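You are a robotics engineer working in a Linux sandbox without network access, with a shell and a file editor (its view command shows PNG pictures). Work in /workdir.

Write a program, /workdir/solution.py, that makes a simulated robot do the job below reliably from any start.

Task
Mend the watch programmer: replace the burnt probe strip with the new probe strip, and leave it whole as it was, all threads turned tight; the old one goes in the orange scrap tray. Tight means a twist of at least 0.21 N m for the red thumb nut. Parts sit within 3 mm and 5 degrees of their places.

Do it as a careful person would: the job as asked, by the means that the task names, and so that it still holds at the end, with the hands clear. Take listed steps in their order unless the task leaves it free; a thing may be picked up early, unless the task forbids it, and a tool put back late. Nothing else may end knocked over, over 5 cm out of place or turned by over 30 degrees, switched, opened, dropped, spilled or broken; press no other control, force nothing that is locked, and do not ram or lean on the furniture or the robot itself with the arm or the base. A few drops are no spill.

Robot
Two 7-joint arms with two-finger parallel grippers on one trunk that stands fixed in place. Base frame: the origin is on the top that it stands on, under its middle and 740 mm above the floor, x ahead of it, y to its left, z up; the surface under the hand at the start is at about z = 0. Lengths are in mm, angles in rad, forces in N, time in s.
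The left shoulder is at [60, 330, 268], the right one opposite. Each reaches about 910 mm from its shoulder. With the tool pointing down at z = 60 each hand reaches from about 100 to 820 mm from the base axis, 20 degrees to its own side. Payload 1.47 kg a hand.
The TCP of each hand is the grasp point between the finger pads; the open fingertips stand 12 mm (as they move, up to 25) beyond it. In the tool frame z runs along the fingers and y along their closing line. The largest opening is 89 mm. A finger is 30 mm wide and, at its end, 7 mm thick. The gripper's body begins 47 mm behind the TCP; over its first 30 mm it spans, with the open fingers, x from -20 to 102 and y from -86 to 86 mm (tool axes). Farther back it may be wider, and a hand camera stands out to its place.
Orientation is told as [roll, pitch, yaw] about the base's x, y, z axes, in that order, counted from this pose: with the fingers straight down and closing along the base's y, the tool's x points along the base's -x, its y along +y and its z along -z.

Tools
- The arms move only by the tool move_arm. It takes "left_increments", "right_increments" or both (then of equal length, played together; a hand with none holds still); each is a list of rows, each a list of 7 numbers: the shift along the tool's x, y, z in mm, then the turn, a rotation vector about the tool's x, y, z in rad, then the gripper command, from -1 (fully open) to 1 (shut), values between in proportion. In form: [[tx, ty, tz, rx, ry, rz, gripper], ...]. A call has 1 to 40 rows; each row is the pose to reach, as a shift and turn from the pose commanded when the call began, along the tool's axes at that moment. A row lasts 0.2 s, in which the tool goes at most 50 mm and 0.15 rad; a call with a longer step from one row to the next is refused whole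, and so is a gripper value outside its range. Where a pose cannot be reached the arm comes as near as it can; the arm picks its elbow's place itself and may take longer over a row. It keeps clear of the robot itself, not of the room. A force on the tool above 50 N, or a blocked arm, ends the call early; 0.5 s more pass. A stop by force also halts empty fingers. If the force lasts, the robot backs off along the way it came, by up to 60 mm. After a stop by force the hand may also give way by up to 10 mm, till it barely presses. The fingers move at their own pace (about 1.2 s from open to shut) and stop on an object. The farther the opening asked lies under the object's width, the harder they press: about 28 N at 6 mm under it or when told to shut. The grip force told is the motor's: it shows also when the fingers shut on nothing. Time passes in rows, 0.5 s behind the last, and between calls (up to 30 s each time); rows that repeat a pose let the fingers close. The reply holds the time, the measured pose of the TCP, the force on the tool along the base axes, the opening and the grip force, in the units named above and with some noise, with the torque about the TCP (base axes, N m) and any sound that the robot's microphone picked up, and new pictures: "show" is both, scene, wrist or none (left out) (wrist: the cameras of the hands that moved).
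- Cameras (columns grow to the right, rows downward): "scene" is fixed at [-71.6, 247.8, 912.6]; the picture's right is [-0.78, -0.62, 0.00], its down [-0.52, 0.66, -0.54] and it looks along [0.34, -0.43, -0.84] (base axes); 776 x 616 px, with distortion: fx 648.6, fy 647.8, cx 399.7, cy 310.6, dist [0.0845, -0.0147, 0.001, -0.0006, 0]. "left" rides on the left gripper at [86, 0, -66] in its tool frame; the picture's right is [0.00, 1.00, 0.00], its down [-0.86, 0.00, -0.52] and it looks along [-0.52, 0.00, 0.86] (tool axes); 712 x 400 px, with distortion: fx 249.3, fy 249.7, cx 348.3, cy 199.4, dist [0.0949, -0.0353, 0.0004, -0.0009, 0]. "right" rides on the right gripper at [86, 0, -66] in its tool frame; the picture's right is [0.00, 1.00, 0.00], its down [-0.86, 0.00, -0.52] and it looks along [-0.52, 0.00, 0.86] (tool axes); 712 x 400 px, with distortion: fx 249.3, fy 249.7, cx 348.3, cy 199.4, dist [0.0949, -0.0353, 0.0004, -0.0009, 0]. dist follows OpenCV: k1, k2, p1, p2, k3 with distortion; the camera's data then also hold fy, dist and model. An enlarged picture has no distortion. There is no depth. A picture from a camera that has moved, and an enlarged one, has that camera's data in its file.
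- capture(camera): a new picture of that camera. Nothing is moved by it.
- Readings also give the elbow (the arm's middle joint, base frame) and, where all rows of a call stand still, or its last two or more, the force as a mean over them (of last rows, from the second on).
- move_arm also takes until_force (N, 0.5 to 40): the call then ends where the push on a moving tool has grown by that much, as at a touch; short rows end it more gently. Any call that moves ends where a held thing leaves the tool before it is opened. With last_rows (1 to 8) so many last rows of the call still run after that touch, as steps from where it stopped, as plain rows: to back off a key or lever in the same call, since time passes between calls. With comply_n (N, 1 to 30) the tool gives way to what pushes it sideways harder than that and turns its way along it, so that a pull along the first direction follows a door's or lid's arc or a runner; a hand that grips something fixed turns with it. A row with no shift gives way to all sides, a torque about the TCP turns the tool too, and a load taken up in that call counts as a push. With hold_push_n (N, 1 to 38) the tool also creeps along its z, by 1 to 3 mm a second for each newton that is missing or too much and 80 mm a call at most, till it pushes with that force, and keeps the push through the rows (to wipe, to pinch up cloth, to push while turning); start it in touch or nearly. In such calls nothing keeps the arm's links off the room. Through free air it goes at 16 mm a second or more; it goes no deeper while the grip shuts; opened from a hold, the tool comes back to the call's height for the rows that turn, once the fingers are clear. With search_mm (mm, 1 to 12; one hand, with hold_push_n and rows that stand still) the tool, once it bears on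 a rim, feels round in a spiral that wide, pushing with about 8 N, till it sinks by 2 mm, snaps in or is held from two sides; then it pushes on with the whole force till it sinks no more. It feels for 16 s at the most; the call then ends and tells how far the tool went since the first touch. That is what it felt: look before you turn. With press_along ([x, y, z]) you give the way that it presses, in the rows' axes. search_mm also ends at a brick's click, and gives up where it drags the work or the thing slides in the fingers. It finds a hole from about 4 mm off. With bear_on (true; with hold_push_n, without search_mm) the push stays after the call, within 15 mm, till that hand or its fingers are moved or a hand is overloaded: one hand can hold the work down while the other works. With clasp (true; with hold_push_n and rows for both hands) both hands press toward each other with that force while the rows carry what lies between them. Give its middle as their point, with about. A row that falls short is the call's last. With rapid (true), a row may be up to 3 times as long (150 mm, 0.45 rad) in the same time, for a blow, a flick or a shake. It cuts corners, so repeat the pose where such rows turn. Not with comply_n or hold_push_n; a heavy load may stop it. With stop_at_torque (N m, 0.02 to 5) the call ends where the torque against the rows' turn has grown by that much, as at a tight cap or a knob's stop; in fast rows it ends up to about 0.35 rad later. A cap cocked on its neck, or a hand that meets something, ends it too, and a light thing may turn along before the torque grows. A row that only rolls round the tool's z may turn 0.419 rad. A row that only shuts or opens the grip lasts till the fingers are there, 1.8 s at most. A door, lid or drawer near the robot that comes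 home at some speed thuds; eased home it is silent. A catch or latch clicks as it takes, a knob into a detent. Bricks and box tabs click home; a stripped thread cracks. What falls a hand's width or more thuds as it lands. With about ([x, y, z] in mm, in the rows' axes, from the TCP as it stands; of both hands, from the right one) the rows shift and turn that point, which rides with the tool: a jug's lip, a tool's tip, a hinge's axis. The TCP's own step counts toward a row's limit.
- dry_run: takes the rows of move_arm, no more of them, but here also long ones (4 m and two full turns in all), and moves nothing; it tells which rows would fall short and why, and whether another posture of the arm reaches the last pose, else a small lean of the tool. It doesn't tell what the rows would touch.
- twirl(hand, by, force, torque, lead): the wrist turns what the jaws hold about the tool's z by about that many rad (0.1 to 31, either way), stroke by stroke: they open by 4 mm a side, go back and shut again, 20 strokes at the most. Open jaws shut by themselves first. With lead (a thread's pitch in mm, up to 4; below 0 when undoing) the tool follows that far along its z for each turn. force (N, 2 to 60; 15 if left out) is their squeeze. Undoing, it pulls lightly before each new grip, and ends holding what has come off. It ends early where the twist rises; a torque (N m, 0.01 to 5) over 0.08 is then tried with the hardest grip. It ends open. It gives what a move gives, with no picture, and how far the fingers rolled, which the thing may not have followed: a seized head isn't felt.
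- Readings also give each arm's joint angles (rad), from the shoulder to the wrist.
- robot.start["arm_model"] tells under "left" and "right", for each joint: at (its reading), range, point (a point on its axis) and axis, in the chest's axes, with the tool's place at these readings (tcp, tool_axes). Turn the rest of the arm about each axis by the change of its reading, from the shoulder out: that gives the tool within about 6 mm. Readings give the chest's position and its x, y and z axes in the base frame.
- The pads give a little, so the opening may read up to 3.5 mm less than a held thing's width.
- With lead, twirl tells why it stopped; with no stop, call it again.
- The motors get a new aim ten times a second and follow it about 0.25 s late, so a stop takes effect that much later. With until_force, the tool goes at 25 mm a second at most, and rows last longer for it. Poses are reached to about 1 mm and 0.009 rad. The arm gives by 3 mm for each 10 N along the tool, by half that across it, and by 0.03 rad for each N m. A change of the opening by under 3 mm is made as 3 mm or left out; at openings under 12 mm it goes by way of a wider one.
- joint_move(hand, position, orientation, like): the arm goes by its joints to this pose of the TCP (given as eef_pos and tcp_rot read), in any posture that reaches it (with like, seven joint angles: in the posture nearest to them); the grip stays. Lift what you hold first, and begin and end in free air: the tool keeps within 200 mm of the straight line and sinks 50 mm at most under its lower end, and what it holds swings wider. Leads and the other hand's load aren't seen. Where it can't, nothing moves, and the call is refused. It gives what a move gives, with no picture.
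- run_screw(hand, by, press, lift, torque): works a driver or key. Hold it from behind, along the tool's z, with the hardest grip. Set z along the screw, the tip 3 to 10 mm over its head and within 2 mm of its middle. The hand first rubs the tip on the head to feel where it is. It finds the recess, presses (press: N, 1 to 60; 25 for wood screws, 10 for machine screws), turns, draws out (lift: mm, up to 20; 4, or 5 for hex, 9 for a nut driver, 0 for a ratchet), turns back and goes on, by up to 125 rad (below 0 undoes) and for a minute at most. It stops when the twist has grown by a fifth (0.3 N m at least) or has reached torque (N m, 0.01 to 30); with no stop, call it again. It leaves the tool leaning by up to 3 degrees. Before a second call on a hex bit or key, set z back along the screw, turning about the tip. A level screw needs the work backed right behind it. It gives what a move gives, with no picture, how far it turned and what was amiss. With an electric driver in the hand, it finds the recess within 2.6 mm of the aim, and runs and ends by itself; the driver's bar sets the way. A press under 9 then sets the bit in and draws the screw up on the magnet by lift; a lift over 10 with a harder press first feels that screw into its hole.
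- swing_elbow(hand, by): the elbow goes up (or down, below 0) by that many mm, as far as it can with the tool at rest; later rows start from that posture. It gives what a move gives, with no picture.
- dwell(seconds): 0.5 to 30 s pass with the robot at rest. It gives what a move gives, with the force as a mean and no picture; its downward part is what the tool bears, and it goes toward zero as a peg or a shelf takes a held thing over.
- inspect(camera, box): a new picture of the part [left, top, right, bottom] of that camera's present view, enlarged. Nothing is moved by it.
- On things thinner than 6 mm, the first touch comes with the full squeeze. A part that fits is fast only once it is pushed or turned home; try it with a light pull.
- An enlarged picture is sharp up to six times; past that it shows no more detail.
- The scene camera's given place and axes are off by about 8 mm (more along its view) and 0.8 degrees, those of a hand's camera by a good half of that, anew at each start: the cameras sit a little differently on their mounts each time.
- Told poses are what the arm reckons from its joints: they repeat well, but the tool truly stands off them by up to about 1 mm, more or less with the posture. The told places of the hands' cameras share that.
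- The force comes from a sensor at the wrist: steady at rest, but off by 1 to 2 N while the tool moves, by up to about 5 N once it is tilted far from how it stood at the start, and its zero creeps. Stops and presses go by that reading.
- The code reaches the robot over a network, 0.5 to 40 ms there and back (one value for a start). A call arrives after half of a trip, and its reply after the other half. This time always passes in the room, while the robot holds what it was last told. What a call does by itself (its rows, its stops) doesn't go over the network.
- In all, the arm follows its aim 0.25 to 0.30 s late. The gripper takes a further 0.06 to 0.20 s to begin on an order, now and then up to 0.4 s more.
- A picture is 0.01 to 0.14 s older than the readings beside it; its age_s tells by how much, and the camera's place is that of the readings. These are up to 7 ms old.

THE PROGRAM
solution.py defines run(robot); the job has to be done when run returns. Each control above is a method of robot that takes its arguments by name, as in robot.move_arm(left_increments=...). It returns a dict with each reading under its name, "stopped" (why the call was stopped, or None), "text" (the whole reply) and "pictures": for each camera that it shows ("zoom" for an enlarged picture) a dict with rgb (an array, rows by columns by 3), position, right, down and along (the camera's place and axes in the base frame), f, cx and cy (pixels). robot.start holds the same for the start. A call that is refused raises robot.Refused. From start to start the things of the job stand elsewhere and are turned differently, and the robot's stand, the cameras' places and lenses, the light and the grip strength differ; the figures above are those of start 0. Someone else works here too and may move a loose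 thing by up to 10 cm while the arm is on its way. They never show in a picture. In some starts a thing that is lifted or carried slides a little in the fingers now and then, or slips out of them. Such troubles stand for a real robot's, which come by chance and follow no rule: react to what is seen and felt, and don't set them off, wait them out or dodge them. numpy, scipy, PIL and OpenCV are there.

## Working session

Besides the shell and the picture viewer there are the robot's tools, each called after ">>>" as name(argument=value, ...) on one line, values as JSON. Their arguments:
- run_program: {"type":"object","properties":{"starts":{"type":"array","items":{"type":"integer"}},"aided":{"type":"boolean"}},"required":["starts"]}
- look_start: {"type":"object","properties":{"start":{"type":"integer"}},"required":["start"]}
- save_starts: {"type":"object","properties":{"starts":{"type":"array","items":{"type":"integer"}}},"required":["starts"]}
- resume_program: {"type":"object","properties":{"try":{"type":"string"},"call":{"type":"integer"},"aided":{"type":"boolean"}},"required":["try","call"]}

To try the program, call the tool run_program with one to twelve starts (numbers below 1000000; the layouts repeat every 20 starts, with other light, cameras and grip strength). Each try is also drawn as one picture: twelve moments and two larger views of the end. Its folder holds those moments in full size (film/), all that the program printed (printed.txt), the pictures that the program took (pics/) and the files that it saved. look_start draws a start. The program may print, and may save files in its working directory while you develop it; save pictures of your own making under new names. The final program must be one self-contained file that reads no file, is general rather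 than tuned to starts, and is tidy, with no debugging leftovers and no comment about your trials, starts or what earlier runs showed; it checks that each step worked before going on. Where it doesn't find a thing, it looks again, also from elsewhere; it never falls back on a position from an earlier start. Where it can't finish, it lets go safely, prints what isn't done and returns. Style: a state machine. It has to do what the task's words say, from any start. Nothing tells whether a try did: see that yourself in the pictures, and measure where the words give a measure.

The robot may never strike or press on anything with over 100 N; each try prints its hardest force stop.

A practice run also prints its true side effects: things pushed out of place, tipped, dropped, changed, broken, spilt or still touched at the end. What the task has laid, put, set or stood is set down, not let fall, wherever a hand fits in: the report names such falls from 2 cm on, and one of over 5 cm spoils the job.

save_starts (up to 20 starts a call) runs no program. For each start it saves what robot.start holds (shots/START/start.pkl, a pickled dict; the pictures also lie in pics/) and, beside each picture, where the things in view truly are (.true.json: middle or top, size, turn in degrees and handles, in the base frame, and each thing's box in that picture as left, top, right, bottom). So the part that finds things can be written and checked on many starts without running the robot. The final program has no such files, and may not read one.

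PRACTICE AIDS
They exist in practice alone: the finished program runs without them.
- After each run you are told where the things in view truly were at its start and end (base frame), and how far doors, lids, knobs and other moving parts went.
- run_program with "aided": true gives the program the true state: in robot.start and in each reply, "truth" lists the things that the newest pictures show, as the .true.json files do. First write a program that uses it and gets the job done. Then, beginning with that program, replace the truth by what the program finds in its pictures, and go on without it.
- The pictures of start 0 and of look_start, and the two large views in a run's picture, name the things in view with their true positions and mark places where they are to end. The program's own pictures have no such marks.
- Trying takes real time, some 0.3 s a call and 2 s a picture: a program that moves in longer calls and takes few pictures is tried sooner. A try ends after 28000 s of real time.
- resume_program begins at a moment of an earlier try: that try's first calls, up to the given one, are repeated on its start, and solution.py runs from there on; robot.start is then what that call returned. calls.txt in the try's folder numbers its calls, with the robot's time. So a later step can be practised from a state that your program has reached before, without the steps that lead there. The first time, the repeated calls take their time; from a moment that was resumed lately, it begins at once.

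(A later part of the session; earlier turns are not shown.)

>>> run_program(starts=[180,181,182,183,184,185,186,187,188,189,190,191], aided=false)

```text
start 180: the program ran to its end; ended at 1028 s after 630 calls; force stops 0; side effects: none; picture: runs/077_start180/film.png
truly, at the start (base frame, mm): new probe strip middle [305.0, 151.0, 10.0], turned -171.0 degrees; nest plate middle [230.0, -105.0, 53.0], turned -90.0 degrees; clamp bar middle [230.0, -105.0, 75.0], turned -90.0 degrees; blue watch module middle [230.0, -30.0, 60.0], turned -90.0 degrees; blue watch module middle [230.0, -80.0, 60.0], turned -90.0 degrees; blue watch module middle [230.0, -130.0, 60.0], turned -90.0 degrees; blue watch module middle [230.0, -180.0, 60.0], turned -90.0 degrees; red thumb nut middle [230.0, 10.0, 93.0], turned -90.0 degrees; red thumb nut middle [230.0, -220.0, 93.0], turned -90.0 degrees; orange scrap tray top [280.0, -425.0, 4.0], turned -90.0 degrees; leaflet middle [497.0, -151.0, 133.0], turned -93.0 degrees; orange scrap tray middle [280.0, -425.0, 17.0], turned -90.0 degrees
truly, at the end (base frame, mm): nest plate middle [231.0, -104.0, 53.0], turned -90.0 degrees; clamp bar middle [230.0, -104.0, 75.0], turned -90.0 degrees; blue watch module middle [231.0, -29.0, 60.0], turned -90.0 degrees; blue watch module middle [231.0, -79.0, 60.0], turned -90.0 degrees; blue watch module middle [231.0, -129.0, 60.0], turned -90.0 degrees; blue watch module middle [231.0, -179.0, 60.0], turned -90.0 degrees; red thumb nut middle [230.0, 10.0, 93.0], turned -149.0 degrees; red thumb nut middle [230.0, -220.0, 93.0], turned -92.0 degrees; burnt probe strip middle [280.0, -423.0, 14.0], turned -90.0 degrees; orange scrap tray top [280.0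, -425.0, 4.0], turned -90.0 degrees
Done: left thumb nut on the table.
Done: right thumb nut on the table.
Done: clamp bar on the table.
Setback in LIFT: it slipped out of the left hand
Done: nest plate on the table.
Done: burnt probe strip in the scrap tray.
Done: new probe strip in its seat.
Done: nest plate in its seat.
Done: clamp bar in its seat.
Done: left thumb nut in its seat.
Done: right thumb nut in its seat.
Done: right thumb nut turned up to 0.12 N m.
Done: left thumb nut turned up to 0.12 N m.
The right thumb nut stands 0.35 N m.
Done: right thumb nut turned up to 0.35 N m.
The left thumb nut stands 0.38 N m.
Done: left thumb nut turned up to 0.35 N m.
The programmer is whole again.

start 181: the program ran to its end; ended at 892 s after 547 calls; force stops 0; side effects: none; picture: runs/077_start181/film.png
truly, at the start (base frame, mm): new probe strip middle [269.0, 228.0, 10.0], turned -36.0 degrees; nest plate middle [280.0, -55.0, 53.0], turned -90.0 degrees; clamp bar middle [280.0, -55.0, 75.0], turned -90.0 degrees; blue watch module middle [280.0, 20.0, 60.0], turned -90.0 degrees; blue watch module middle [280.0, -30.0, 60.0], turned -90.0 degrees; blue watch module middle [280.0, -80.0, 60.0], turned -90.0 degrees; blue watch module middle [280.0, -130.0, 60.0], turned -90.0 degrees; red thumb nut middle [280.0, 60.0, 93.0], turned -90.0 degrees; red thumb nut middle [280.0, -170.0, 93.0], turned -90.0 degrees; orange scrap tray top [330.0, -375.0, 4.0], turned -90.0 degrees; leaflet middle [545.0, 24.0, 133.0], turned -88.0 degrees; orange scrap tray middle [330.0, -375.0, 17.0], turned -90.0 degrees
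truly, at the end (base frame, mm): nest plate middle [281.0, -54.0, 53.0], turned -90.0 degrees; clamp bar middle [280.0, -54.0, 75.0], turned -90.0 degrees; blue watch module middle [280.0, 21.0, 60.0], turned -90.0 degrees; blue watch module middle [281.0, -30.0, 60.0], turned -90.0 degrees; blue watch module middle [281.0, -80.0, 60.0], turned -90.0 degrees; blue watch module middle [281.0, -130.0, 60.0], turned -90.0 degrees; red thumb nut middle [280.0, 60.0, 93.0], turned -164.0 degrees; red thumb nut middle [280.0, -170.0, 93.0], turned -99.0 degrees; burnt probe strip middle [330.0, -374.0, 14.0], turned -90.0 degrees; orange scrap tray top [330.0, -375.0, 4.0], turned -90.0 degrees
Done: left thumb nut on the table.
Done: right thumb nut on the table.
Done: clamp bar on the table.
Done: nest plate on the table.
Done: burnt probe strip in the scrap tray.
Done: new probe strip in its seat.
Done: nest plate in its seat.
Done: clamp bar in its seat.
Done: left thumb nut in its seat.
Done: right thumb nut in its seat.
Done: right thumb nut turned up to 0.12 N m.
Done: left thumb nut turned up to 0.12 N m.
The right thumb nut stands 0.35 N m.
Done: right thumb nut turned up to 0.35 N m.
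The left thumb nut stands 0.38 N m.
Done: left thumb nut turned up to 0.35 N m.
The programmer is whole again.

start 182: the program ran to its end; ended at 1275 s after 703 calls; force stops 0; side effects: none; picture: runs/077_start182/film.png
truly, at the start (base frame, mm): new probe strip middle [201.0, 242.0, 10.0], turned 169.0 degrees; nest plate middle [380.0, 95.0, 53.0], turned -90.0 degrees; clamp bar middle [380.0, 95.0, 75.0], turned -90.0 degrees; blue watch module middle [380.0, 170.0, 60.0], turned -90.0 degrees; blue watch module middle [380.0, 120.0, 60.0], turned -90.0 degrees; blue watch module middle [380.0, 70.0, 60.0], turned -90.0 degrees; blue watch module middle [380.0, 20.0, 60.0], turned -90.0 degrees; red thumb nut middle [380.0, 210.0, 93.0], turned -90.0 degrees; red thumb nut middle [380.0, -20.0, 93.0], turned -90.0 degrees; burnt probe strip middle [380.0, 95.0, 45.0], turned -90.0 degrees; orange scrap tray top [430.0, -225.0, 4.0], turned -90.0 degrees; orange scrap tray middle [430.0, -225.0, 17.0], turned -90.0 degrees; leaflet middle [609.0, 223.0, 133.0], turned -90.0 degrees
truly, at the end (base frame, mm): new probe strip middle [380.0, 95.0, 45.0], turned 90.0 degrees; nest plate middle [381.0, 96.0, 53.0], turned -90.0 degrees; clamp bar middle [381.0, 95.0, 75.0], turned -90.0 degrees; blue watch module middle [380.0, 170.0, 60.0], turned -89.0 degrees; blue watch module middle [380.0, 121.0, 60.0], turned -90.0 degrees; blue watch module middle [380.0, 71.0, 60.0], turned -90.0 degrees; blue watch module middle [381.0, 20.0, 60.0], turned -90.0 degrees; red thumb nut middle [380.0, 210.0, 93.0], turned -114.0 degrees; red thumb nut middle [380.0, -20.0, 93.0], turned 171.0 degrees; burnt probe strip middle [427.0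, -225.0, 14.0], turned -91.0 degrees; orange scrap tray top [430.0, -225.0, 4.0], turned -90.0 degrees
Done: left thumb nut on the table.
Done: right thumb nut on the table.
Done: clamp bar on the table.
Setback in LIFT: it slipped out of the left hand
Done: nest plate on the table.
Done: burnt probe strip in the scrap tray.
Done: new probe strip in its seat.
Setback in CARRY: it slipped out of the left hand
Done: nest plate in its seat.
Done: clamp bar in its seat.
Setback in CARRY: it slipped out of the left hand
Setback in PICK_UP: the fingers don't have the left thumb nut
Done: left thumb nut in its seat.
Done: right thumb nut in its seat.
Done: right thumb nut turned up to 0.12 N m.
Done: left thumb nut turned up to 0.12 N m.
The right thumb nut stands 0.35 N m.
Done: right thumb nut turned up to 0.35 N m.
The left thumb nut stands 0.42 N m.
Done: left thumb nut turned up to 0.35 N m.
The programmer is whole again.

start 183: the program ran to its end; ended at 1096 s after 603 calls; force stops 0; side effects: none; picture: runs/077_start183/film.png
truly, at the start (base frame, mm): new probe strip middle [171.0, 140.0, 10.0], turned 3.0 degrees; nest plate middle [230.0, -205.0, 53.0], turned -90.0 degrees; clamp bar middle [230.0, -205.0, 75.0], turned -90.0 degrees; blue watch module middle [230.0, -130.0, 60.0], turned -90.0 degrees; blue watch module middle [230.0, -180.0, 60.0], turned -90.0 degrees; blue watch module middle [230.0, -230.0, 60.0], turned -90.0 degrees; blue watch module middle [230.0, -280.0, 60.0], turned -90.0 degrees; red thumb nut middle [230.0, -90.0, 93.0], turned -90.0 degrees; red thumb nut middle [230.0, -320.0, 93.0], turned -90.0 degrees; orange scrap tray top [280.0, -525.0, 4.0], turned -90.0 degrees; leaflet middle [475.0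, -125.0, 133.0], turned -94.0 degrees; orange scrap tray middle [280.0, -525.0, 17.0], turned -90.0 degrees
truly, at the end (base frame, mm): nest plate middle [230.0, -204.0, 53.0], turned -90.0 degrees; clamp bar middle [231.0, -205.0, 75.0], turned -90.0 degrees; blue watch module middle [231.0, -130.0, 60.0], turned -90.0 degrees; blue watch module middle [230.0, -179.0, 60.0], turned -90.0 degrees; blue watch module middle [230.0, -229.0, 60.0], turned -90.0 degrees; blue watch module middle [230.0, -279.0, 60.0], turned -91.0 degrees; red thumb nut middle [230.0, -90.0, 93.0], turned -116.0 degrees; red thumb nut middle [230.0, -320.0, 93.0], turned -168.0 degrees; burnt probe strip middle [278.0, -524.0, 14.0], turned -91.0 degrees; orange scrap tray top [280.0, -525.0, 4.0], turned -90.0 degrees
Done: left thumb nut on the table.
Done: right thumb nut on the table.
Done: clamp bar on the table.
Done: nest plate on the table.
Done: burnt probe strip in the scrap tray.
Done: new probe strip in its seat.
Setback in CARRY: it slipped out of the right hand
Done: nest plate in its seat.
Done: clamp bar in its seat.
Done: left thumb nut in its seat.
Done: right thumb nut in its seat.
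Done: right thumb nut turned up to 0.12 N m.
Done: left thumb nut turned up to 0.12 N m.
The right thumb nut stands 0.42 N m.
Done: right thumb nut turned up to 0.35 N m.
The left thumb nut stands 0.37 N m.
Done: left thumb nut turned up to 0.35 N m.
The programmer is whole again.

start 184: the program ran to its end; ended at 672 s after 328 calls; force stops 0; side effects: none; picture: runs/077_start184/film.png
truly, at the start (base frame, mm): new probe strip middle [255.0, 382.0, 10.0], turned -178.0 degrees; nest plate middle [230.0, -55.0, 53.0], turned -90.0 degrees; clamp bar middle [230.0, -55.0, 75.0], turned -90.0 degrees; blue watch module middle [230.0, 20.0, 60.0], turned -90.0 degrees; blue watch module middle [230.0, -30.0, 60.0], turned -90.0 degrees; blue watch module middle [230.0, -80.0, 60.0], turned -90.0 degrees; blue watch module middle [230.0, -130.0, 60.0], turned -90.0 degrees; red thumb nut middle [230.0, 60.0, 93.0], turned -90.0 degrees; red thumb nut middle [230.0, -170.0, 93.0], turned -90.0 degrees; orange scrap tray top [280.0, -375.0, 4.0], turned -90.0 degrees; leaflet middle [446.0, 7.0, 133.0], turned -96.0 degrees; orange scrap tray middle [280.0, -375.0, 17.0], turned -90.0 degrees
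truly, at the end (base frame, mm): new probe strip middle [255.0, 382.0, 10.0], turned -178.0 degrees; nest plate middle [331.0, -257.0, 40.0], turned 89.0 degrees; clamp bar middle [320.0, 297.0, 9.0], turned 1.0 degrees; blue watch module middle [126.0, 186.0, 6.0], turned -148.0 degrees; blue watch module middle [113.0, 115.0, 6.0], turned -86.0 degrees; blue watch module middle [101.0, 64.0, 6.0], turned -78.0 degrees; blue watch module middle [80.0, 18.0, 6.0], turned -65.0 degrees; red thumb nut middle [303.0, 472.0, 10.0], turned -101.0 degrees; red thumb nut middle [113.0, -120.0, 10.0], turned 166.0 degrees; burnt probe strip middle [230.0, -55.0, 45.0], turned -90.0 degrees; orange scrap tray top [280.0, -375.0, 4.0], turned -90.0 degrees
Done: left thumb nut on the table.
Done: right thumb nut on the table.
Done: clamp bar on the table.
Setback in CARRY: it slipped out of the right hand
Setback in TURN_OVER: there is no room to lay the nest plate down
Setback in CARRY: the left arm falls short
Setback in CARRY: the left hand has no clear way
Setback in CARRY: the left hand has no clear way
Setback in LIFT: the left arm falls short
Setback in CARRY: the left hand has no clear way
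Setback in CARRY: the left hand has no clear way
Setback in CARRY: the left hand has no clear way
Setback in LIFT: the left arm falls short
Not done: nest plate on the table.
Not done: burnt probe strip in the scrap tray.
Not done: new probe strip in its seat.
Not done: nest plate in its seat.
Not done: clamp bar in its seat.
Not done: left thumb nut in its seat.
Not done: right thumb nut in its seat.
Not done: right thumb nut turned up to 0.12 N m.
Not done: left thumb nut turned up to 0.12 N m.
Not done: right thumb nut turned up to 0.35 N m.
Not done: left thumb nut turned up to 0.35 N m.

start 185: the program ran to its end; ended at 917 s after 561 calls; force stops 0; side effects: none; picture: runs/077_start185/film.png
truly, at the start (base frame, mm): new probe strip middle [269.0, 280.0, 10.0], turned 133.0 degrees; nest plate middle [280.0, -5.0, 53.0], turned -90.0 degrees; clamp bar middle [280.0, -5.0, 75.0], turned -90.0 degrees; blue watch module middle [280.0, 70.0, 60.0], turned -90.0 degrees; blue watch module middle [280.0, 20.0, 60.0], turned -90.0 degrees; blue watch module middle [280.0, -30.0, 60.0], turned -90.0 degrees; blue watch module middle [280.0, -80.0, 60.0], turned -90.0 degrees; red thumb nut middle [280.0, 110.0, 93.0], turned -90.0 degrees; red thumb nut middle [280.0, -120.0, 93.0], turned -90.0 degrees; orange scrap tray top [330.0, -325.0, 4.0], turned -90.0 degrees; leaflet middle [528.0, -48.0, 133.0], turned -92.0 degrees; orange scrap tray middle [330.0, -325.0, 17.0], turned -90.0 degrees
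truly, at the end (base frame, mm): nest plate middle [280.0, -6.0, 53.0], turned -90.0 degrees; clamp bar middle [281.0, -4.0, 75.0], turned -90.0 degrees; blue watch module middle [280.0, 70.0, 60.0], turned -90.0 degrees; blue watch module middle [280.0, 19.0, 60.0], turned -90.0 degrees; blue watch module middle [280.0, -31.0, 60.0], turned -90.0 degrees; blue watch module middle [280.0, -81.0, 60.0], turned -90.0 degrees; red thumb nut middle [280.0, 110.0, 93.0], turned 178.0 degrees; red thumb nut middle [280.0, -120.0, 93.0], turned -107.0 degrees; burnt probe strip middle [327.0, -324.0, 14.0], turned -90.0 degrees; orange scrap tray top [330.0, -325.0, 4.0], turned -90.0 degrees
Done: left thumb nut on the table.
Done: right thumb nut on the table.
Done: clamp bar on the table.
Done: nest plate on the table.
Done: burnt probe strip in the scrap tray.
Done: new probe strip in its seat.
Done: nest plate in its seat.
Done: clamp bar in its seat.
Done: left thumb nut in its seat.
Done: right thumb nut in its seat.
Done: right thumb nut turned up to 0.12 N m.
Done: left thumb nut turned up to 0.12 N m.
The right thumb nut stands 0.38 N m.
Done: right thumb nut turned up to 0.35 N m.
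The left thumb nut stands 0.36 N m.
Done: left thumb nut turned up to 0.35 N m.
The programmer is whole again.

start 186: the program ran to its end; ended at 934 s after 572 calls; force stops 0; side effects: none; picture: runs/077_start186/film.png
truly, at the start (base frame, mm): new probe strip middle [276.0, 245.0, 10.0], turned -86.0 degrees; nest plate middle [230.0, -55.0, 53.0], turned -90.0 degrees; clamp bar middle [230.0, -55.0, 75.0], turned -90.0 degrees; blue watch module middle [230.0, 20.0, 60.0], turned -90.0 degrees; blue watch module middle [230.0, -30.0, 60.0], turned -90.0 degrees; blue watch module middle [230.0, -80.0, 60.0], turned -90.0 degrees; blue watch module middle [230.0, -130.0, 60.0], turned -90.0 degrees; red thumb nut middle [230.0, 60.0, 93.0], turned -90.0 degrees; red thumb nut middle [230.0, -170.0, 93.0], turned -90.0 degrees; orange scrap tray top [280.0, -375.0, 4.0], turned -90.0 degrees; leaflet middle [509.0, 65.0, 133.0], turned -92.0 degrees; orange scrap tray middle [280.0, -375.0, 17.0], turned -90.0 degrees
truly, at the end (base frame, mm): nest plate middle [230.0, -55.0, 53.0], turned -90.0 degrees; clamp bar middle [231.0, -55.0, 75.0], turned -90.0 degrees; blue watch module middle [231.0, 20.0, 60.0], turned -90.0 degrees; blue watch module middle [230.0, -30.0, 60.0], turned -90.0 degrees; blue watch module middle [230.0, -80.0, 60.0], turned -90.0 degrees; blue watch module middle [230.0, -130.0, 60.0], turned -90.0 degrees; red thumb nut middle [230.0, 60.0, 93.0], turned -172.0 degrees; red thumb nut middle [230.0, -170.0, 93.0], turned 161.0 degrees; burnt probe strip middle [277.0, -374.0, 14.0], turned -90.0 degrees; orange scrap tray top [280.0, -375.0, 4.0], turned -90.0 degrees
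Done: left thumb nut on the table.
Done: right thumb nut on the table.
Done: clamp bar on the table.
Done: nest plate on the table.
Done: burnt probe strip in the scrap tray.
Done: new probe strip in its seat.
Done: nest plate in its seat.
Done: clamp bar in its seat.
Done: left thumb nut in its seat.
Done: right thumb nut in its seat.
Done: right thumb nut turned up to 0.12 N m.
Done: left thumb nut turned up to 0.12 N m.
The right thumb nut stands 0.36 N m.
Done: right thumb nut turned up to 0.35 N m.
The left thumb nut stands 0.38 N m.
Done: left thumb nut turned up to 0.35 N m.
The programmer is whole again.

start 187: the program ran to its end; ended at 882 s after 511 calls; force stops 0; side effects: none; picture: runs/077_start187/film.png
truly, at the start (base frame, mm): new probe strip middle [285.0, 62.0, 10.0], turned 160.0 degrees; nest plate middle [280.0, -155.0, 53.0], turned -90.0 degrees; clamp bar middle [280.0, -155.0, 75.0], turned -90.0 degrees; blue watch module middle [280.0, -80.0, 60.0], turned -90.0 degrees; blue watch module middle [280.0, -130.0, 60.0], turned -90.0 degrees; blue watch module middle [280.0, -180.0, 60.0], turned -90.0 degrees; blue watch module middle [280.0, -230.0, 60.0], turned -90.0 degrees; red thumb nut middle [280.0, -40.0, 93.0], turned -90.0 degrees; red thumb nut middle [280.0, -270.0, 93.0], turned -90.0 degrees; orange scrap tray top [330.0, -475.0, 4.0], turned -90.0 degrees; leaflet middle [528.0, -226.0, 133.0], turned -96.0 degrees; orange scrap tray middle [330.0, -475.0, 17.0], turned -90.0 degrees
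truly, at the end (base frame, mm): nest plate middle [280.0, -155.0, 53.0], turned -90.0 degrees; clamp bar middle [281.0, -156.0, 75.0], turned -90.0 degrees; blue watch module middle [280.0, -80.0, 60.0], turned -90.0 degrees; blue watch module middle [280.0, -130.0, 60.0], turned -90.0 degrees; blue watch module middle [280.0, -180.0, 60.0], turned -90.0 degrees; blue watch module middle [280.0, -230.0, 60.0], turned -90.0 degrees; red thumb nut middle [280.0, -40.0, 93.0], turned -130.0 degrees; red thumb nut middle [280.0, -270.0, 93.0], turned -90.0 degrees; burnt probe strip middle [329.0, -473.0, 14.0], turned -90.0 degrees; orange scrap tray top [330.0, -475.0, 4.0], turned -90.0 degrees
Done: left thumb nut on the table.
Done: right thumb nut on the table.
Done: clamp bar on the table.
Done: nest plate on the table.
Done: burnt probe strip in the scrap tray.
Done: new probe strip in its seat.
Done: nest plate in its seat.
Done: clamp bar in its seat.
Done: left thumb nut in its seat.
Done: right thumb nut in its seat.
Done: right thumb nut turned up to 0.12 N m.
Done: left thumb nut turned up to 0.12 N m.
The right thumb nut stands 0.39 N m.
Done: right thumb nut turned up to 0.35 N m.
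The left thumb nut stands 0.35 N m.
Done: left thumb nut turned up to 0.35 N m.
The programmer is whole again.

start 188: the program ran to its end; ended at 903 s after 542 calls; force stops 0; side effects: none; picture: runs/077_start188/film.png
truly, at the start (base frame, mm): new probe strip middle [286.0, 312.0, 10.0], turned -95.0 degrees; nest plate middle [280.0, -5.0, 53.0], turned -90.0 degrees; clamp bar middle [280.0, -5.0, 75.0], turned -90.0 degrees; blue watch module middle [280.0, 70.0, 60.0], turned -90.0 degrees; blue watch module middle [280.0, 20.0, 60.0], turned -90.0 degrees; blue watch module middle [280.0, -30.0, 60.0], turned -90.0 degrees; blue watch module middle [280.0, -80.0, 60.0], turned -90.0 degrees; red thumb nut middle [280.0, 110.0, 93.0], turned -90.0 degrees; red thumb nut middle [280.0, -120.0, 93.0], turned -90.0 degrees; orange scrap tray top [330.0, -325.0, 4.0], turned -90.0 degrees; leaflet middle [508.0, 64.0, 133.0], turned -101.0 degrees; orange scrap tray middle [330.0, -325.0, 17.0], turned -90.0 degrees
truly, at the end (base frame, mm): nest plate middle [281.0, -4.0, 53.0], turned -90.0 degrees; clamp bar middle [281.0, -5.0, 75.0], turned -90.0 degrees; blue watch module middle [280.0, 71.0, 60.0], turned -90.0 degrees; blue watch module middle [281.0, 21.0, 60.0], turned -90.0 degrees; blue watch module middle [281.0, -29.0, 60.0], turned -90.0 degrees; blue watch module middle [281.0, -80.0, 60.0], turned -90.0 degrees; red thumb nut middle [280.0, 110.0, 93.0], turned -119.0 degrees; red thumb nut middle [280.0, -120.0, 93.0], turned -148.0 degrees; burnt probe strip middle [329.0, -324.0, 14.0], turned -90.0 degrees; orange scrap tray top [330.0, -325.0, 4.0], turned -90.0 degrees
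Done: left thumb nut on the table.
Done: right thumb nut on the table.
Done: clamp bar on the table.
Done: nest plate on the table.
Done: burnt probe strip in the scrap tray.
Done: new probe strip in its seat.
Done: nest plate in its seat.
Done: clamp bar in its seat.
Done: left thumb nut in its seat.
Done: right thumb nut in its seat.
Done: right thumb nut turned up to 0.12 N m.
Done: left thumb nut turned up to 0.12 N m.
The right thumb nut stands 0.37 N m.
Done: right thumb nut turned up to 0.35 N m.
The left thumb nut stands 0.37 N m.
Done: left thumb nut turned up to 0.35 N m.
The programmer is whole again.

start 189: the program ran to its end; ended at 1121 s after 678 calls; force stops 0; side effects: none; picture: runs/077_start189/film.png
truly, at the start (base frame, mm): new probe strip middle [320.0, 225.0, 10.0], turned 55.0 degrees; nest plate middle [280.0, -105.0, 53.0], turned -90.0 degrees; clamp bar middle [280.0, -105.0, 75.0], turned -90.0 degrees; blue watch module middle [280.0, -30.0, 60.0], turned -90.0 degrees; blue watch module middle [280.0, -80.0, 60.0], turned -90.0 degrees; blue watch module middle [280.0, -130.0, 60.0], turned -90.0 degrees; blue watch module middle [280.0, -180.0, 60.0], turned -90.0 degrees; red thumb nut middle [280.0, 10.0, 93.0], turned -90.0 degrees; red thumb nut middle [280.0, -220.0, 93.0], turned -90.0 degrees; orange scrap tray top [330.0, -425.0, 4.0], turned -90.0 degrees; orange scrap tray middle [330.0, -425.0, 17.0], turned -90.0 degrees; leaflet middle [560.0, -92.0, 133.0], turned -89.0 degrees
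truly, at the end (base frame, mm): nest plate middle [280.0, -104.0, 53.0], turned -90.0 degrees; clamp bar middle [281.0, -105.0, 75.0], turned -90.0 degrees; blue watch module middle [279.0, -29.0, 60.0], turned -90.0 degrees; blue watch module middle [280.0, -79.0, 60.0], turned -90.0 degrees; blue watch module middle [280.0, -129.0, 60.0], turned -90.0 degrees; blue watch module middle [281.0, -179.0, 60.0], turned -90.0 degrees; red thumb nut middle [280.0, 10.0, 93.0], turned -161.0 degrees; red thumb nut middle [280.0, -220.0, 93.0], turned 173.0 degrees; burnt probe strip middle [331.0, -425.0, 14.0], turned -89.0 degrees; orange scrap tray top [330.0, -425.0, 4.0], turned -90.0 degrees
Done: left thumb nut on the table.
Done: right thumb nut on the table.
Done: clamp bar on the table.
Done: nest plate on the table.
Done: burnt probe strip in the scrap tray.
Done: new probe strip in its seat.
Done: nest plate in its seat.
Setback in VERIFY: the clamp bar isn't seen in its seat
Done: clamp bar in its seat.
Done: left thumb nut in its seat.
Done: right thumb nut in its seat.
Done: right thumb nut turned up to 0.12 N m.
Done: left thumb nut turned up to 0.12 N m.
The right thumb nut stands 0.36 N m.
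Done: right thumb nut turned up to 0.35 N m.
The left thumb nut stands 0.38 N m.
Done: left thumb nut turned up to 0.35 N m.
The programmer is whole again.

start 190: the program ran to its end; ended at 979 s after 587 calls; force stops 0; side effects: none; picture: runs/077_start190/film.png
truly, at the start (base frame, mm): new probe strip middle [229.0, 327.0, 10.0], turned 146.0 degrees; nest plate middle [230.0, -55.0, 53.0], turned -90.0 degrees; clamp bar middle [230.0, -55.0, 75.0], turned -90.0 degrees; blue watch module middle [230.0, 20.0, 60.0], turned -90.0 degrees; blue watch module middle [230.0, -30.0, 60.0], turned -90.0 degrees; blue watch module middle [230.0, -80.0, 60.0], turned -90.0 degrees; blue watch module middle [230.0, -130.0, 60.0], turned -90.0 degrees; red thumb nut middle [230.0, 60.0, 93.0], turned -90.0 degrees; red thumb nut middle [230.0, -170.0, 93.0], turned -90.0 degrees; orange scrap tray top [280.0, -375.0, 4.0], turned -90.0 degrees; leaflet middle [497.0, -102.0, 133.0], turned -94.0 degrees; orange scrap tray middle [280.0, -375.0, 17.0], turned -90.0 degrees
truly, at the end (base frame, mm): nest plate middle [230.0, -55.0, 53.0], turned -90.0 degrees; clamp bar middle [231.0, -54.0, 75.0], turned -90.0 degrees; blue watch module middle [231.0, 21.0, 60.0], turned -90.0 degrees; blue watch module middle [231.0, -30.0, 60.0], turned -90.0 degrees; blue watch module middle [230.0, -80.0, 60.0], turned -90.0 degrees; blue watch module middle [230.0, -130.0, 60.0], turned -90.0 degrees; red thumb nut middle [230.0, 60.0, 93.0], turned -106.0 degrees; red thumb nut middle [230.0, -170.0, 93.0], turned 101.0 degrees; burnt probe strip middle [279.0, -376.0, 14.0], turned -90.0 degrees; orange scrap tray top [280.0, -375.0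, 4.0], turned -90.0 degrees
Done: left thumb nut on the table.
Done: right thumb nut on the table.
Done: clamp bar on the table.
Done: nest plate on the table.
Done: burnt probe strip in the scrap tray.
Done: new probe strip in its seat.
Done: nest plate in its seat.
Done: clamp bar in its seat.
Done: left thumb nut in its seat.
Done: right thumb nut in its seat.
Done: right thumb nut turned up to 0.12 N m.
Done: left thumb nut turned up to 0.12 N m.
The right thumb nut stands 0.36 N m.
Done: right thumb nut turned up to 0.35 N m.
The left thumb nut stands 0.35 N m.
Done: left thumb nut turned up to 0.35 N m.
The programmer is whole again.

start 191: the program ran to its end; ended at 849 s after 504 calls; force stops 0; side effects: none; picture: runs/077_start191/film.png
truly, at the start (base frame, mm): new probe strip middle [191.0, 206.0, 10.0], turned 161.0 degrees; nest plate middle [308.0, -53.0, 53.0], turned -45.0 degrees; clamp bar middle [308.0, -53.0, 75.0], turned -45.0 degrees; blue watch module middle [255.0, 0.0, 60.0], turned -45.0 degrees; blue watch module middle [290.0, -35.0, 60.0], turned -45.0 degrees; blue watch module middle [325.0, -71.0, 60.0], turned -45.0 degrees; blue watch module middle [361.0, -106.0, 60.0], turned -45.0 degrees; red thumb nut middle [226.0, 28.0, 93.0], turned -45.0 degrees; red thumb nut middle [389.0, -134.0, 93.0], turned -45.0 degrees; orange scrap tray top [569.0, -244.0, 4.0], turned -45.0 degrees; leaflet middle [465.0, 181.0, 133.0], turned -45.0 degrees; orange scrap tray middle [569.0, -244.0, 17.0], turned -45.0 degrees
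truly, at the end (base frame, mm): new probe strip middle [308.0, -53.0, 45.0], turned 135.0 degrees; nest plate middle [308.0, -53.0, 53.0], turned -45.0 degrees; clamp bar middle [308.0, -52.0, 75.0], turned -45.0 degrees; blue watch module middle [255.0, 1.0, 60.0], turned -45.0 degrees; blue watch module middle [290.0, -35.0, 60.0], turned -45.0 degrees; blue watch module middle [326.0, -70.0, 60.0], turned -45.0 degrees; blue watch module middle [361.0, -105.0, 60.0], turned -45.0 degrees; red thumb nut middle [226.0, 28.0, 93.0], turned -114.0 degrees; red thumb nut middle [389.0, -134.0, 93.0], turned -142.0 degrees; burnt probe strip middle [569.0, -244.0, 14.0], turned -45.0 degrees; orange scrap tray top [569.0, -244.0, 4.0], turned -45.0 degrees
Done: left thumb nut on the table.
Done: right thumb nut on the table.
Done: clamp bar on the table.
Done: nest plate on the table.
Done: burnt probe strip in the scrap tray.
Done: new probe strip in its seat.
Done: nest plate in its seat.
Done: clamp bar in its seat.
Done: left thumb nut in its seat.
Done: right thumb nut in its seat.
Done: right thumb nut turned up to 0.12 N m.
Done: left thumb nut turned up to 0.12 N m.
The right thumb nut stands 0.36 N m.
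Done: right thumb nut turned up to 0.35 N m.
The left thumb nut stands 0.35 N m.
Done: left thumb nut turned up to 0.35 N m.
The programmer is whole again.
```

View /workdir/runs/077_start184/film.png

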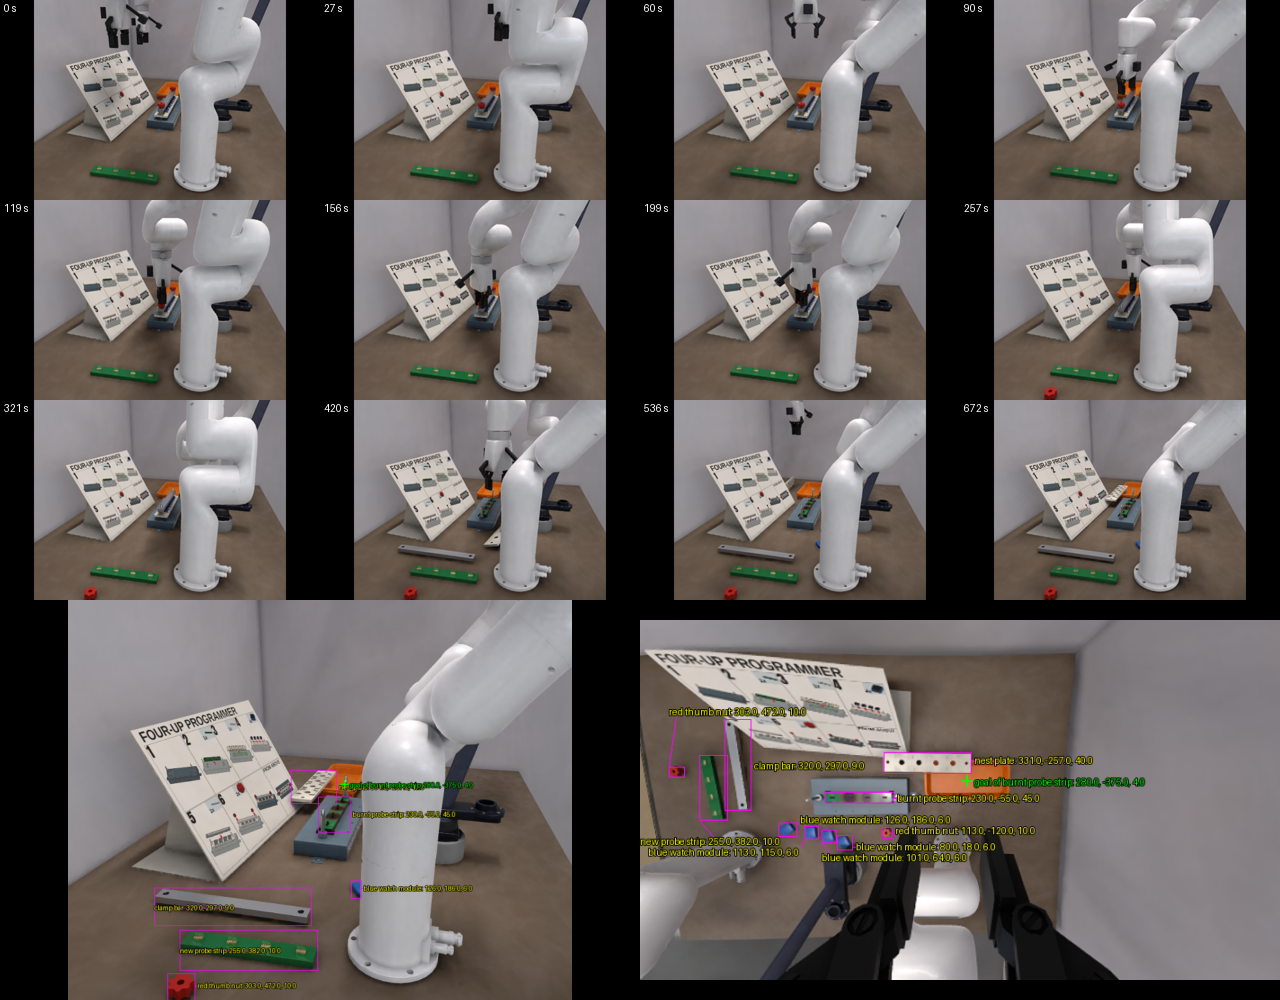

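```bash
cd /workdir; cmp solution.py dev/solution_077.py && echo same; python3 - <<'E'
import cv2, numpy as np, glob
ims=[]
for s in range(180,192):
    f=sorted(glob.glob(f'/workdir/runs/077_start{s}/film/*.png'))[-1]
    im=cv2.imread(f); im=cv2.resize(im,(465,369),interpolation=cv2.INTER_AREA)
    cv2.putText(im,str(s),(6,24),cv2.FONT_HERSHEY_SIMPLEX,0.8,(0,255,255),2); ims.append(im)
cv2.imwrite('/workdir/m0.png',np.vstack([np.hstack(ims[k:k+4]) for k in (0,4,8)]))
E
tail -75 runs/077_start184/calls.txt | awk '{printf "%s:%s:%s ", $1,$2,$4}'; ls runs/077_start184/pics/*.png | tail -20
```

```text
same
254:515.5:move_arm 255:517.2:move_arm 256:519.0:move_arm 257:521.2:joint_move 258:523.5:joint_move 259:524.5:move_arm 260:524.5:capture 261:525.7:move_arm 262:525.7:capture 263:527.5:joint_move 264:529.0:joint_move 265:529.9:move_arm 266:530.0:capture 267:531.2:move_arm 268:531.2:capture 269:533.0:joint_move 270:536.1:joint_move 271:537.9:move_arm 272:537.9:capture 273:540.3:move_arm 274:541.9:move_arm 275:543.2:move_arm 276:543.3:capture 277:545.1:move_arm 278:547.0:move_arm 279:548.2:move_arm 280:548.2:capture 281:550.6:move_arm 282:552.2:move_arm 283:553.6:move_arm 284:553.6:capture 285:585.4:move_arm 286:585.4:dry_run 287:586.4:move_arm 288:587.5:move_arm 289:588.5:move_arm 290:589.5:move_arm 291:591.4:move_arm 292:593.3:move_arm 293:594.5:move_arm 294:598.3:move_arm 295:599.2:swing_elbow 296:600.8:move_arm 297:601.7:swing_elbow 298:603.3:move_arm 299:604.4:swing_elbow 300:606.0:move_arm 301:608.3:move_arm 302:610.0:joint_move 303:612.4:move_arm 304:614.0:move_arm 305:617.1:move_arm 306:619.0:move_arm 307:620.4:move_arm 308:622.0:move_arm 309:622.8:move_arm 310:624.8:move_arm 311:626.2:joint_move 312:633.1:move_arm 313:633.9:move_arm 314:634.7:move_arm 315:635.7:move_arm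 316:636.6:move_arm 317:637.5:move_arm 318:638.3:move_arm 319:639.3:move_arm 320:640.1:move_arm 321:648.7:move_arm 322:657.3:move_arm 323:659.6:move_arm 324:660.9:move_arm 325:662.2:move_arm 326:664.4:move_arm 327:667.2:move_arm 328:671.5:joint_move runs/077_start184/pics/217_right.png
runs/077_start184/pics/221_right.png
runs/077_start184/pics/225_right.png
runs/077_start184/pics/227_right.png
runs/077_start184/pics/235_left.png
runs/077_start184/pics/237_left.png
runs/077_start184/pics/242_right.png
runs/077_start184/pics/244_right.png
runs/077_start184/pics/248_right.png
runs/077_start184/pics/252_right.png
runs/077_start184/pics/256_right.png
runs/077_start184/pics/261_right.png
runs/077_start184/pics/301_left.png
runs/077_start184/pics/303_left.png
runs/077_start184/pics/307_right.png
runs/077_start184/pics/309_right.png
runs/077_start184/pics/314_right.png
runs/077_start184/pics/318_right.png
runs/077_start184/pics/322_right.png
runs/077_start184/pics/326_right.png
```

View /workdir/m0.png

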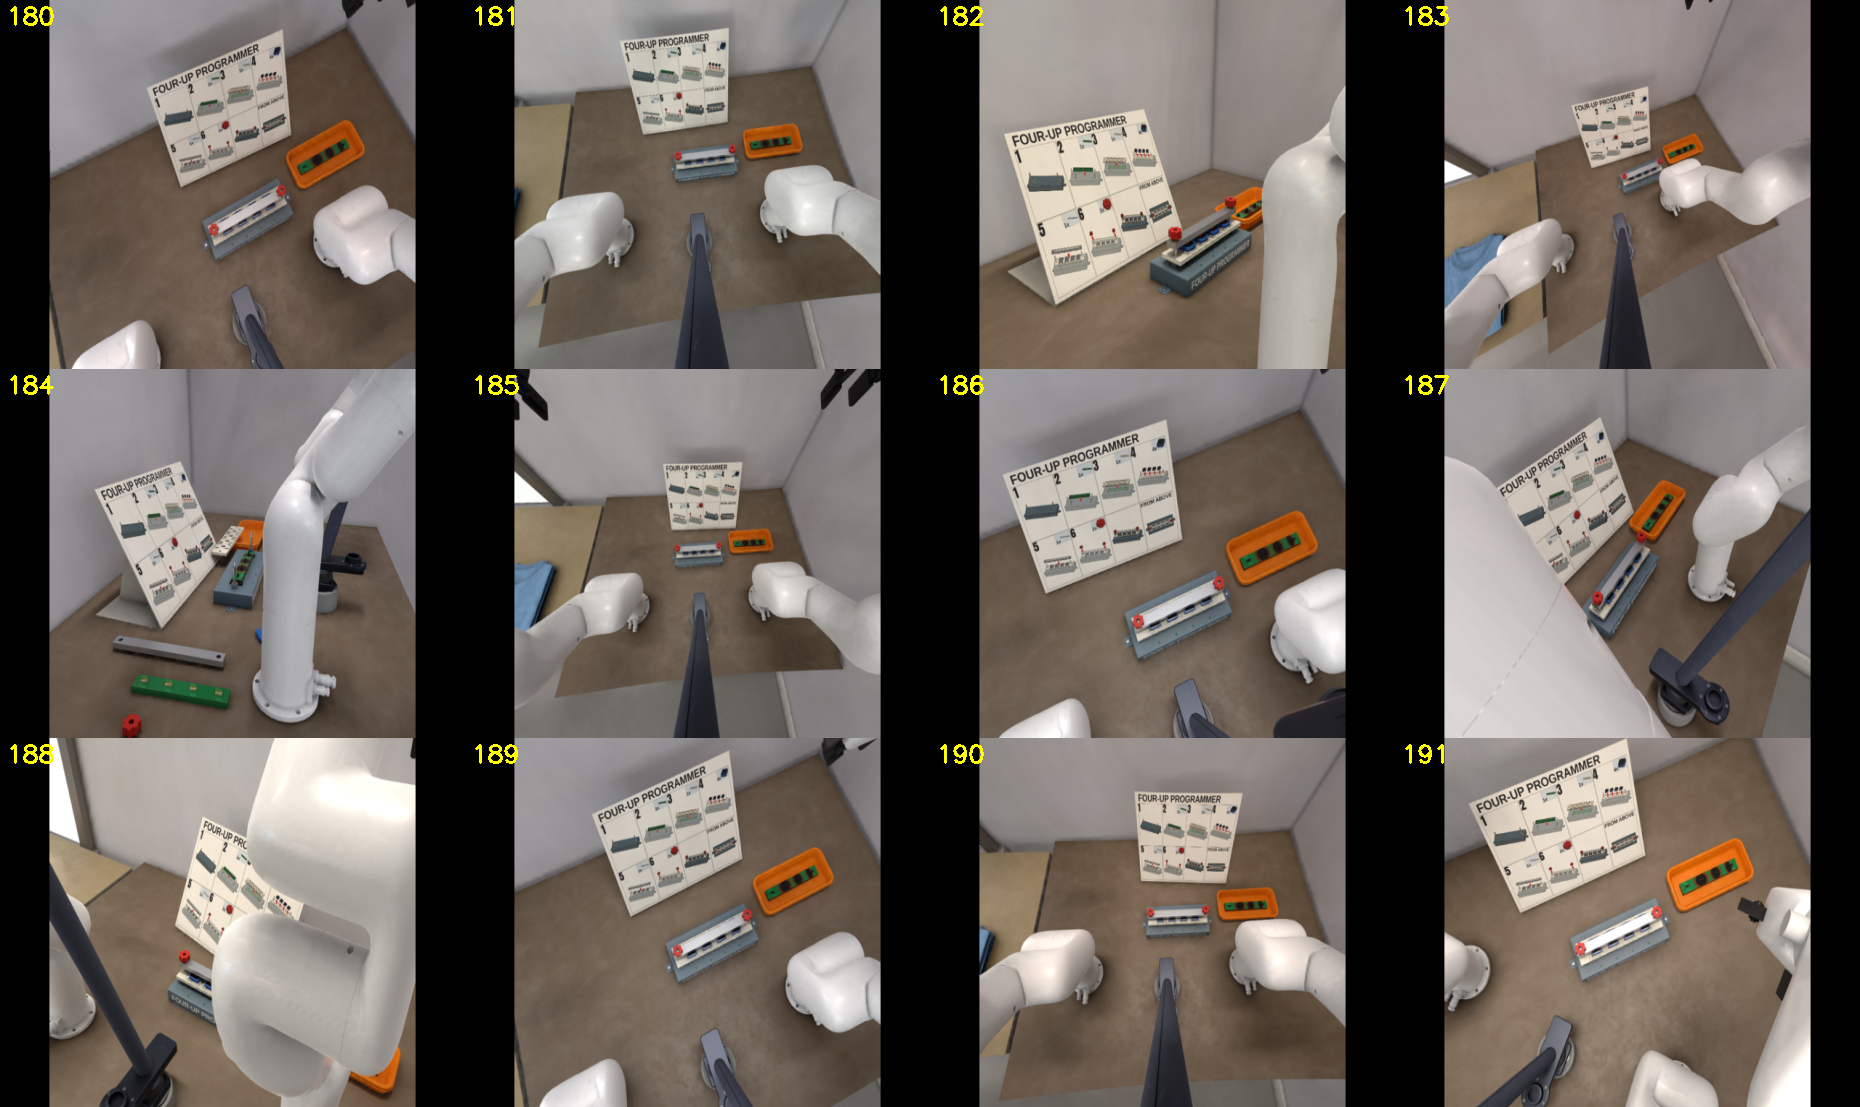

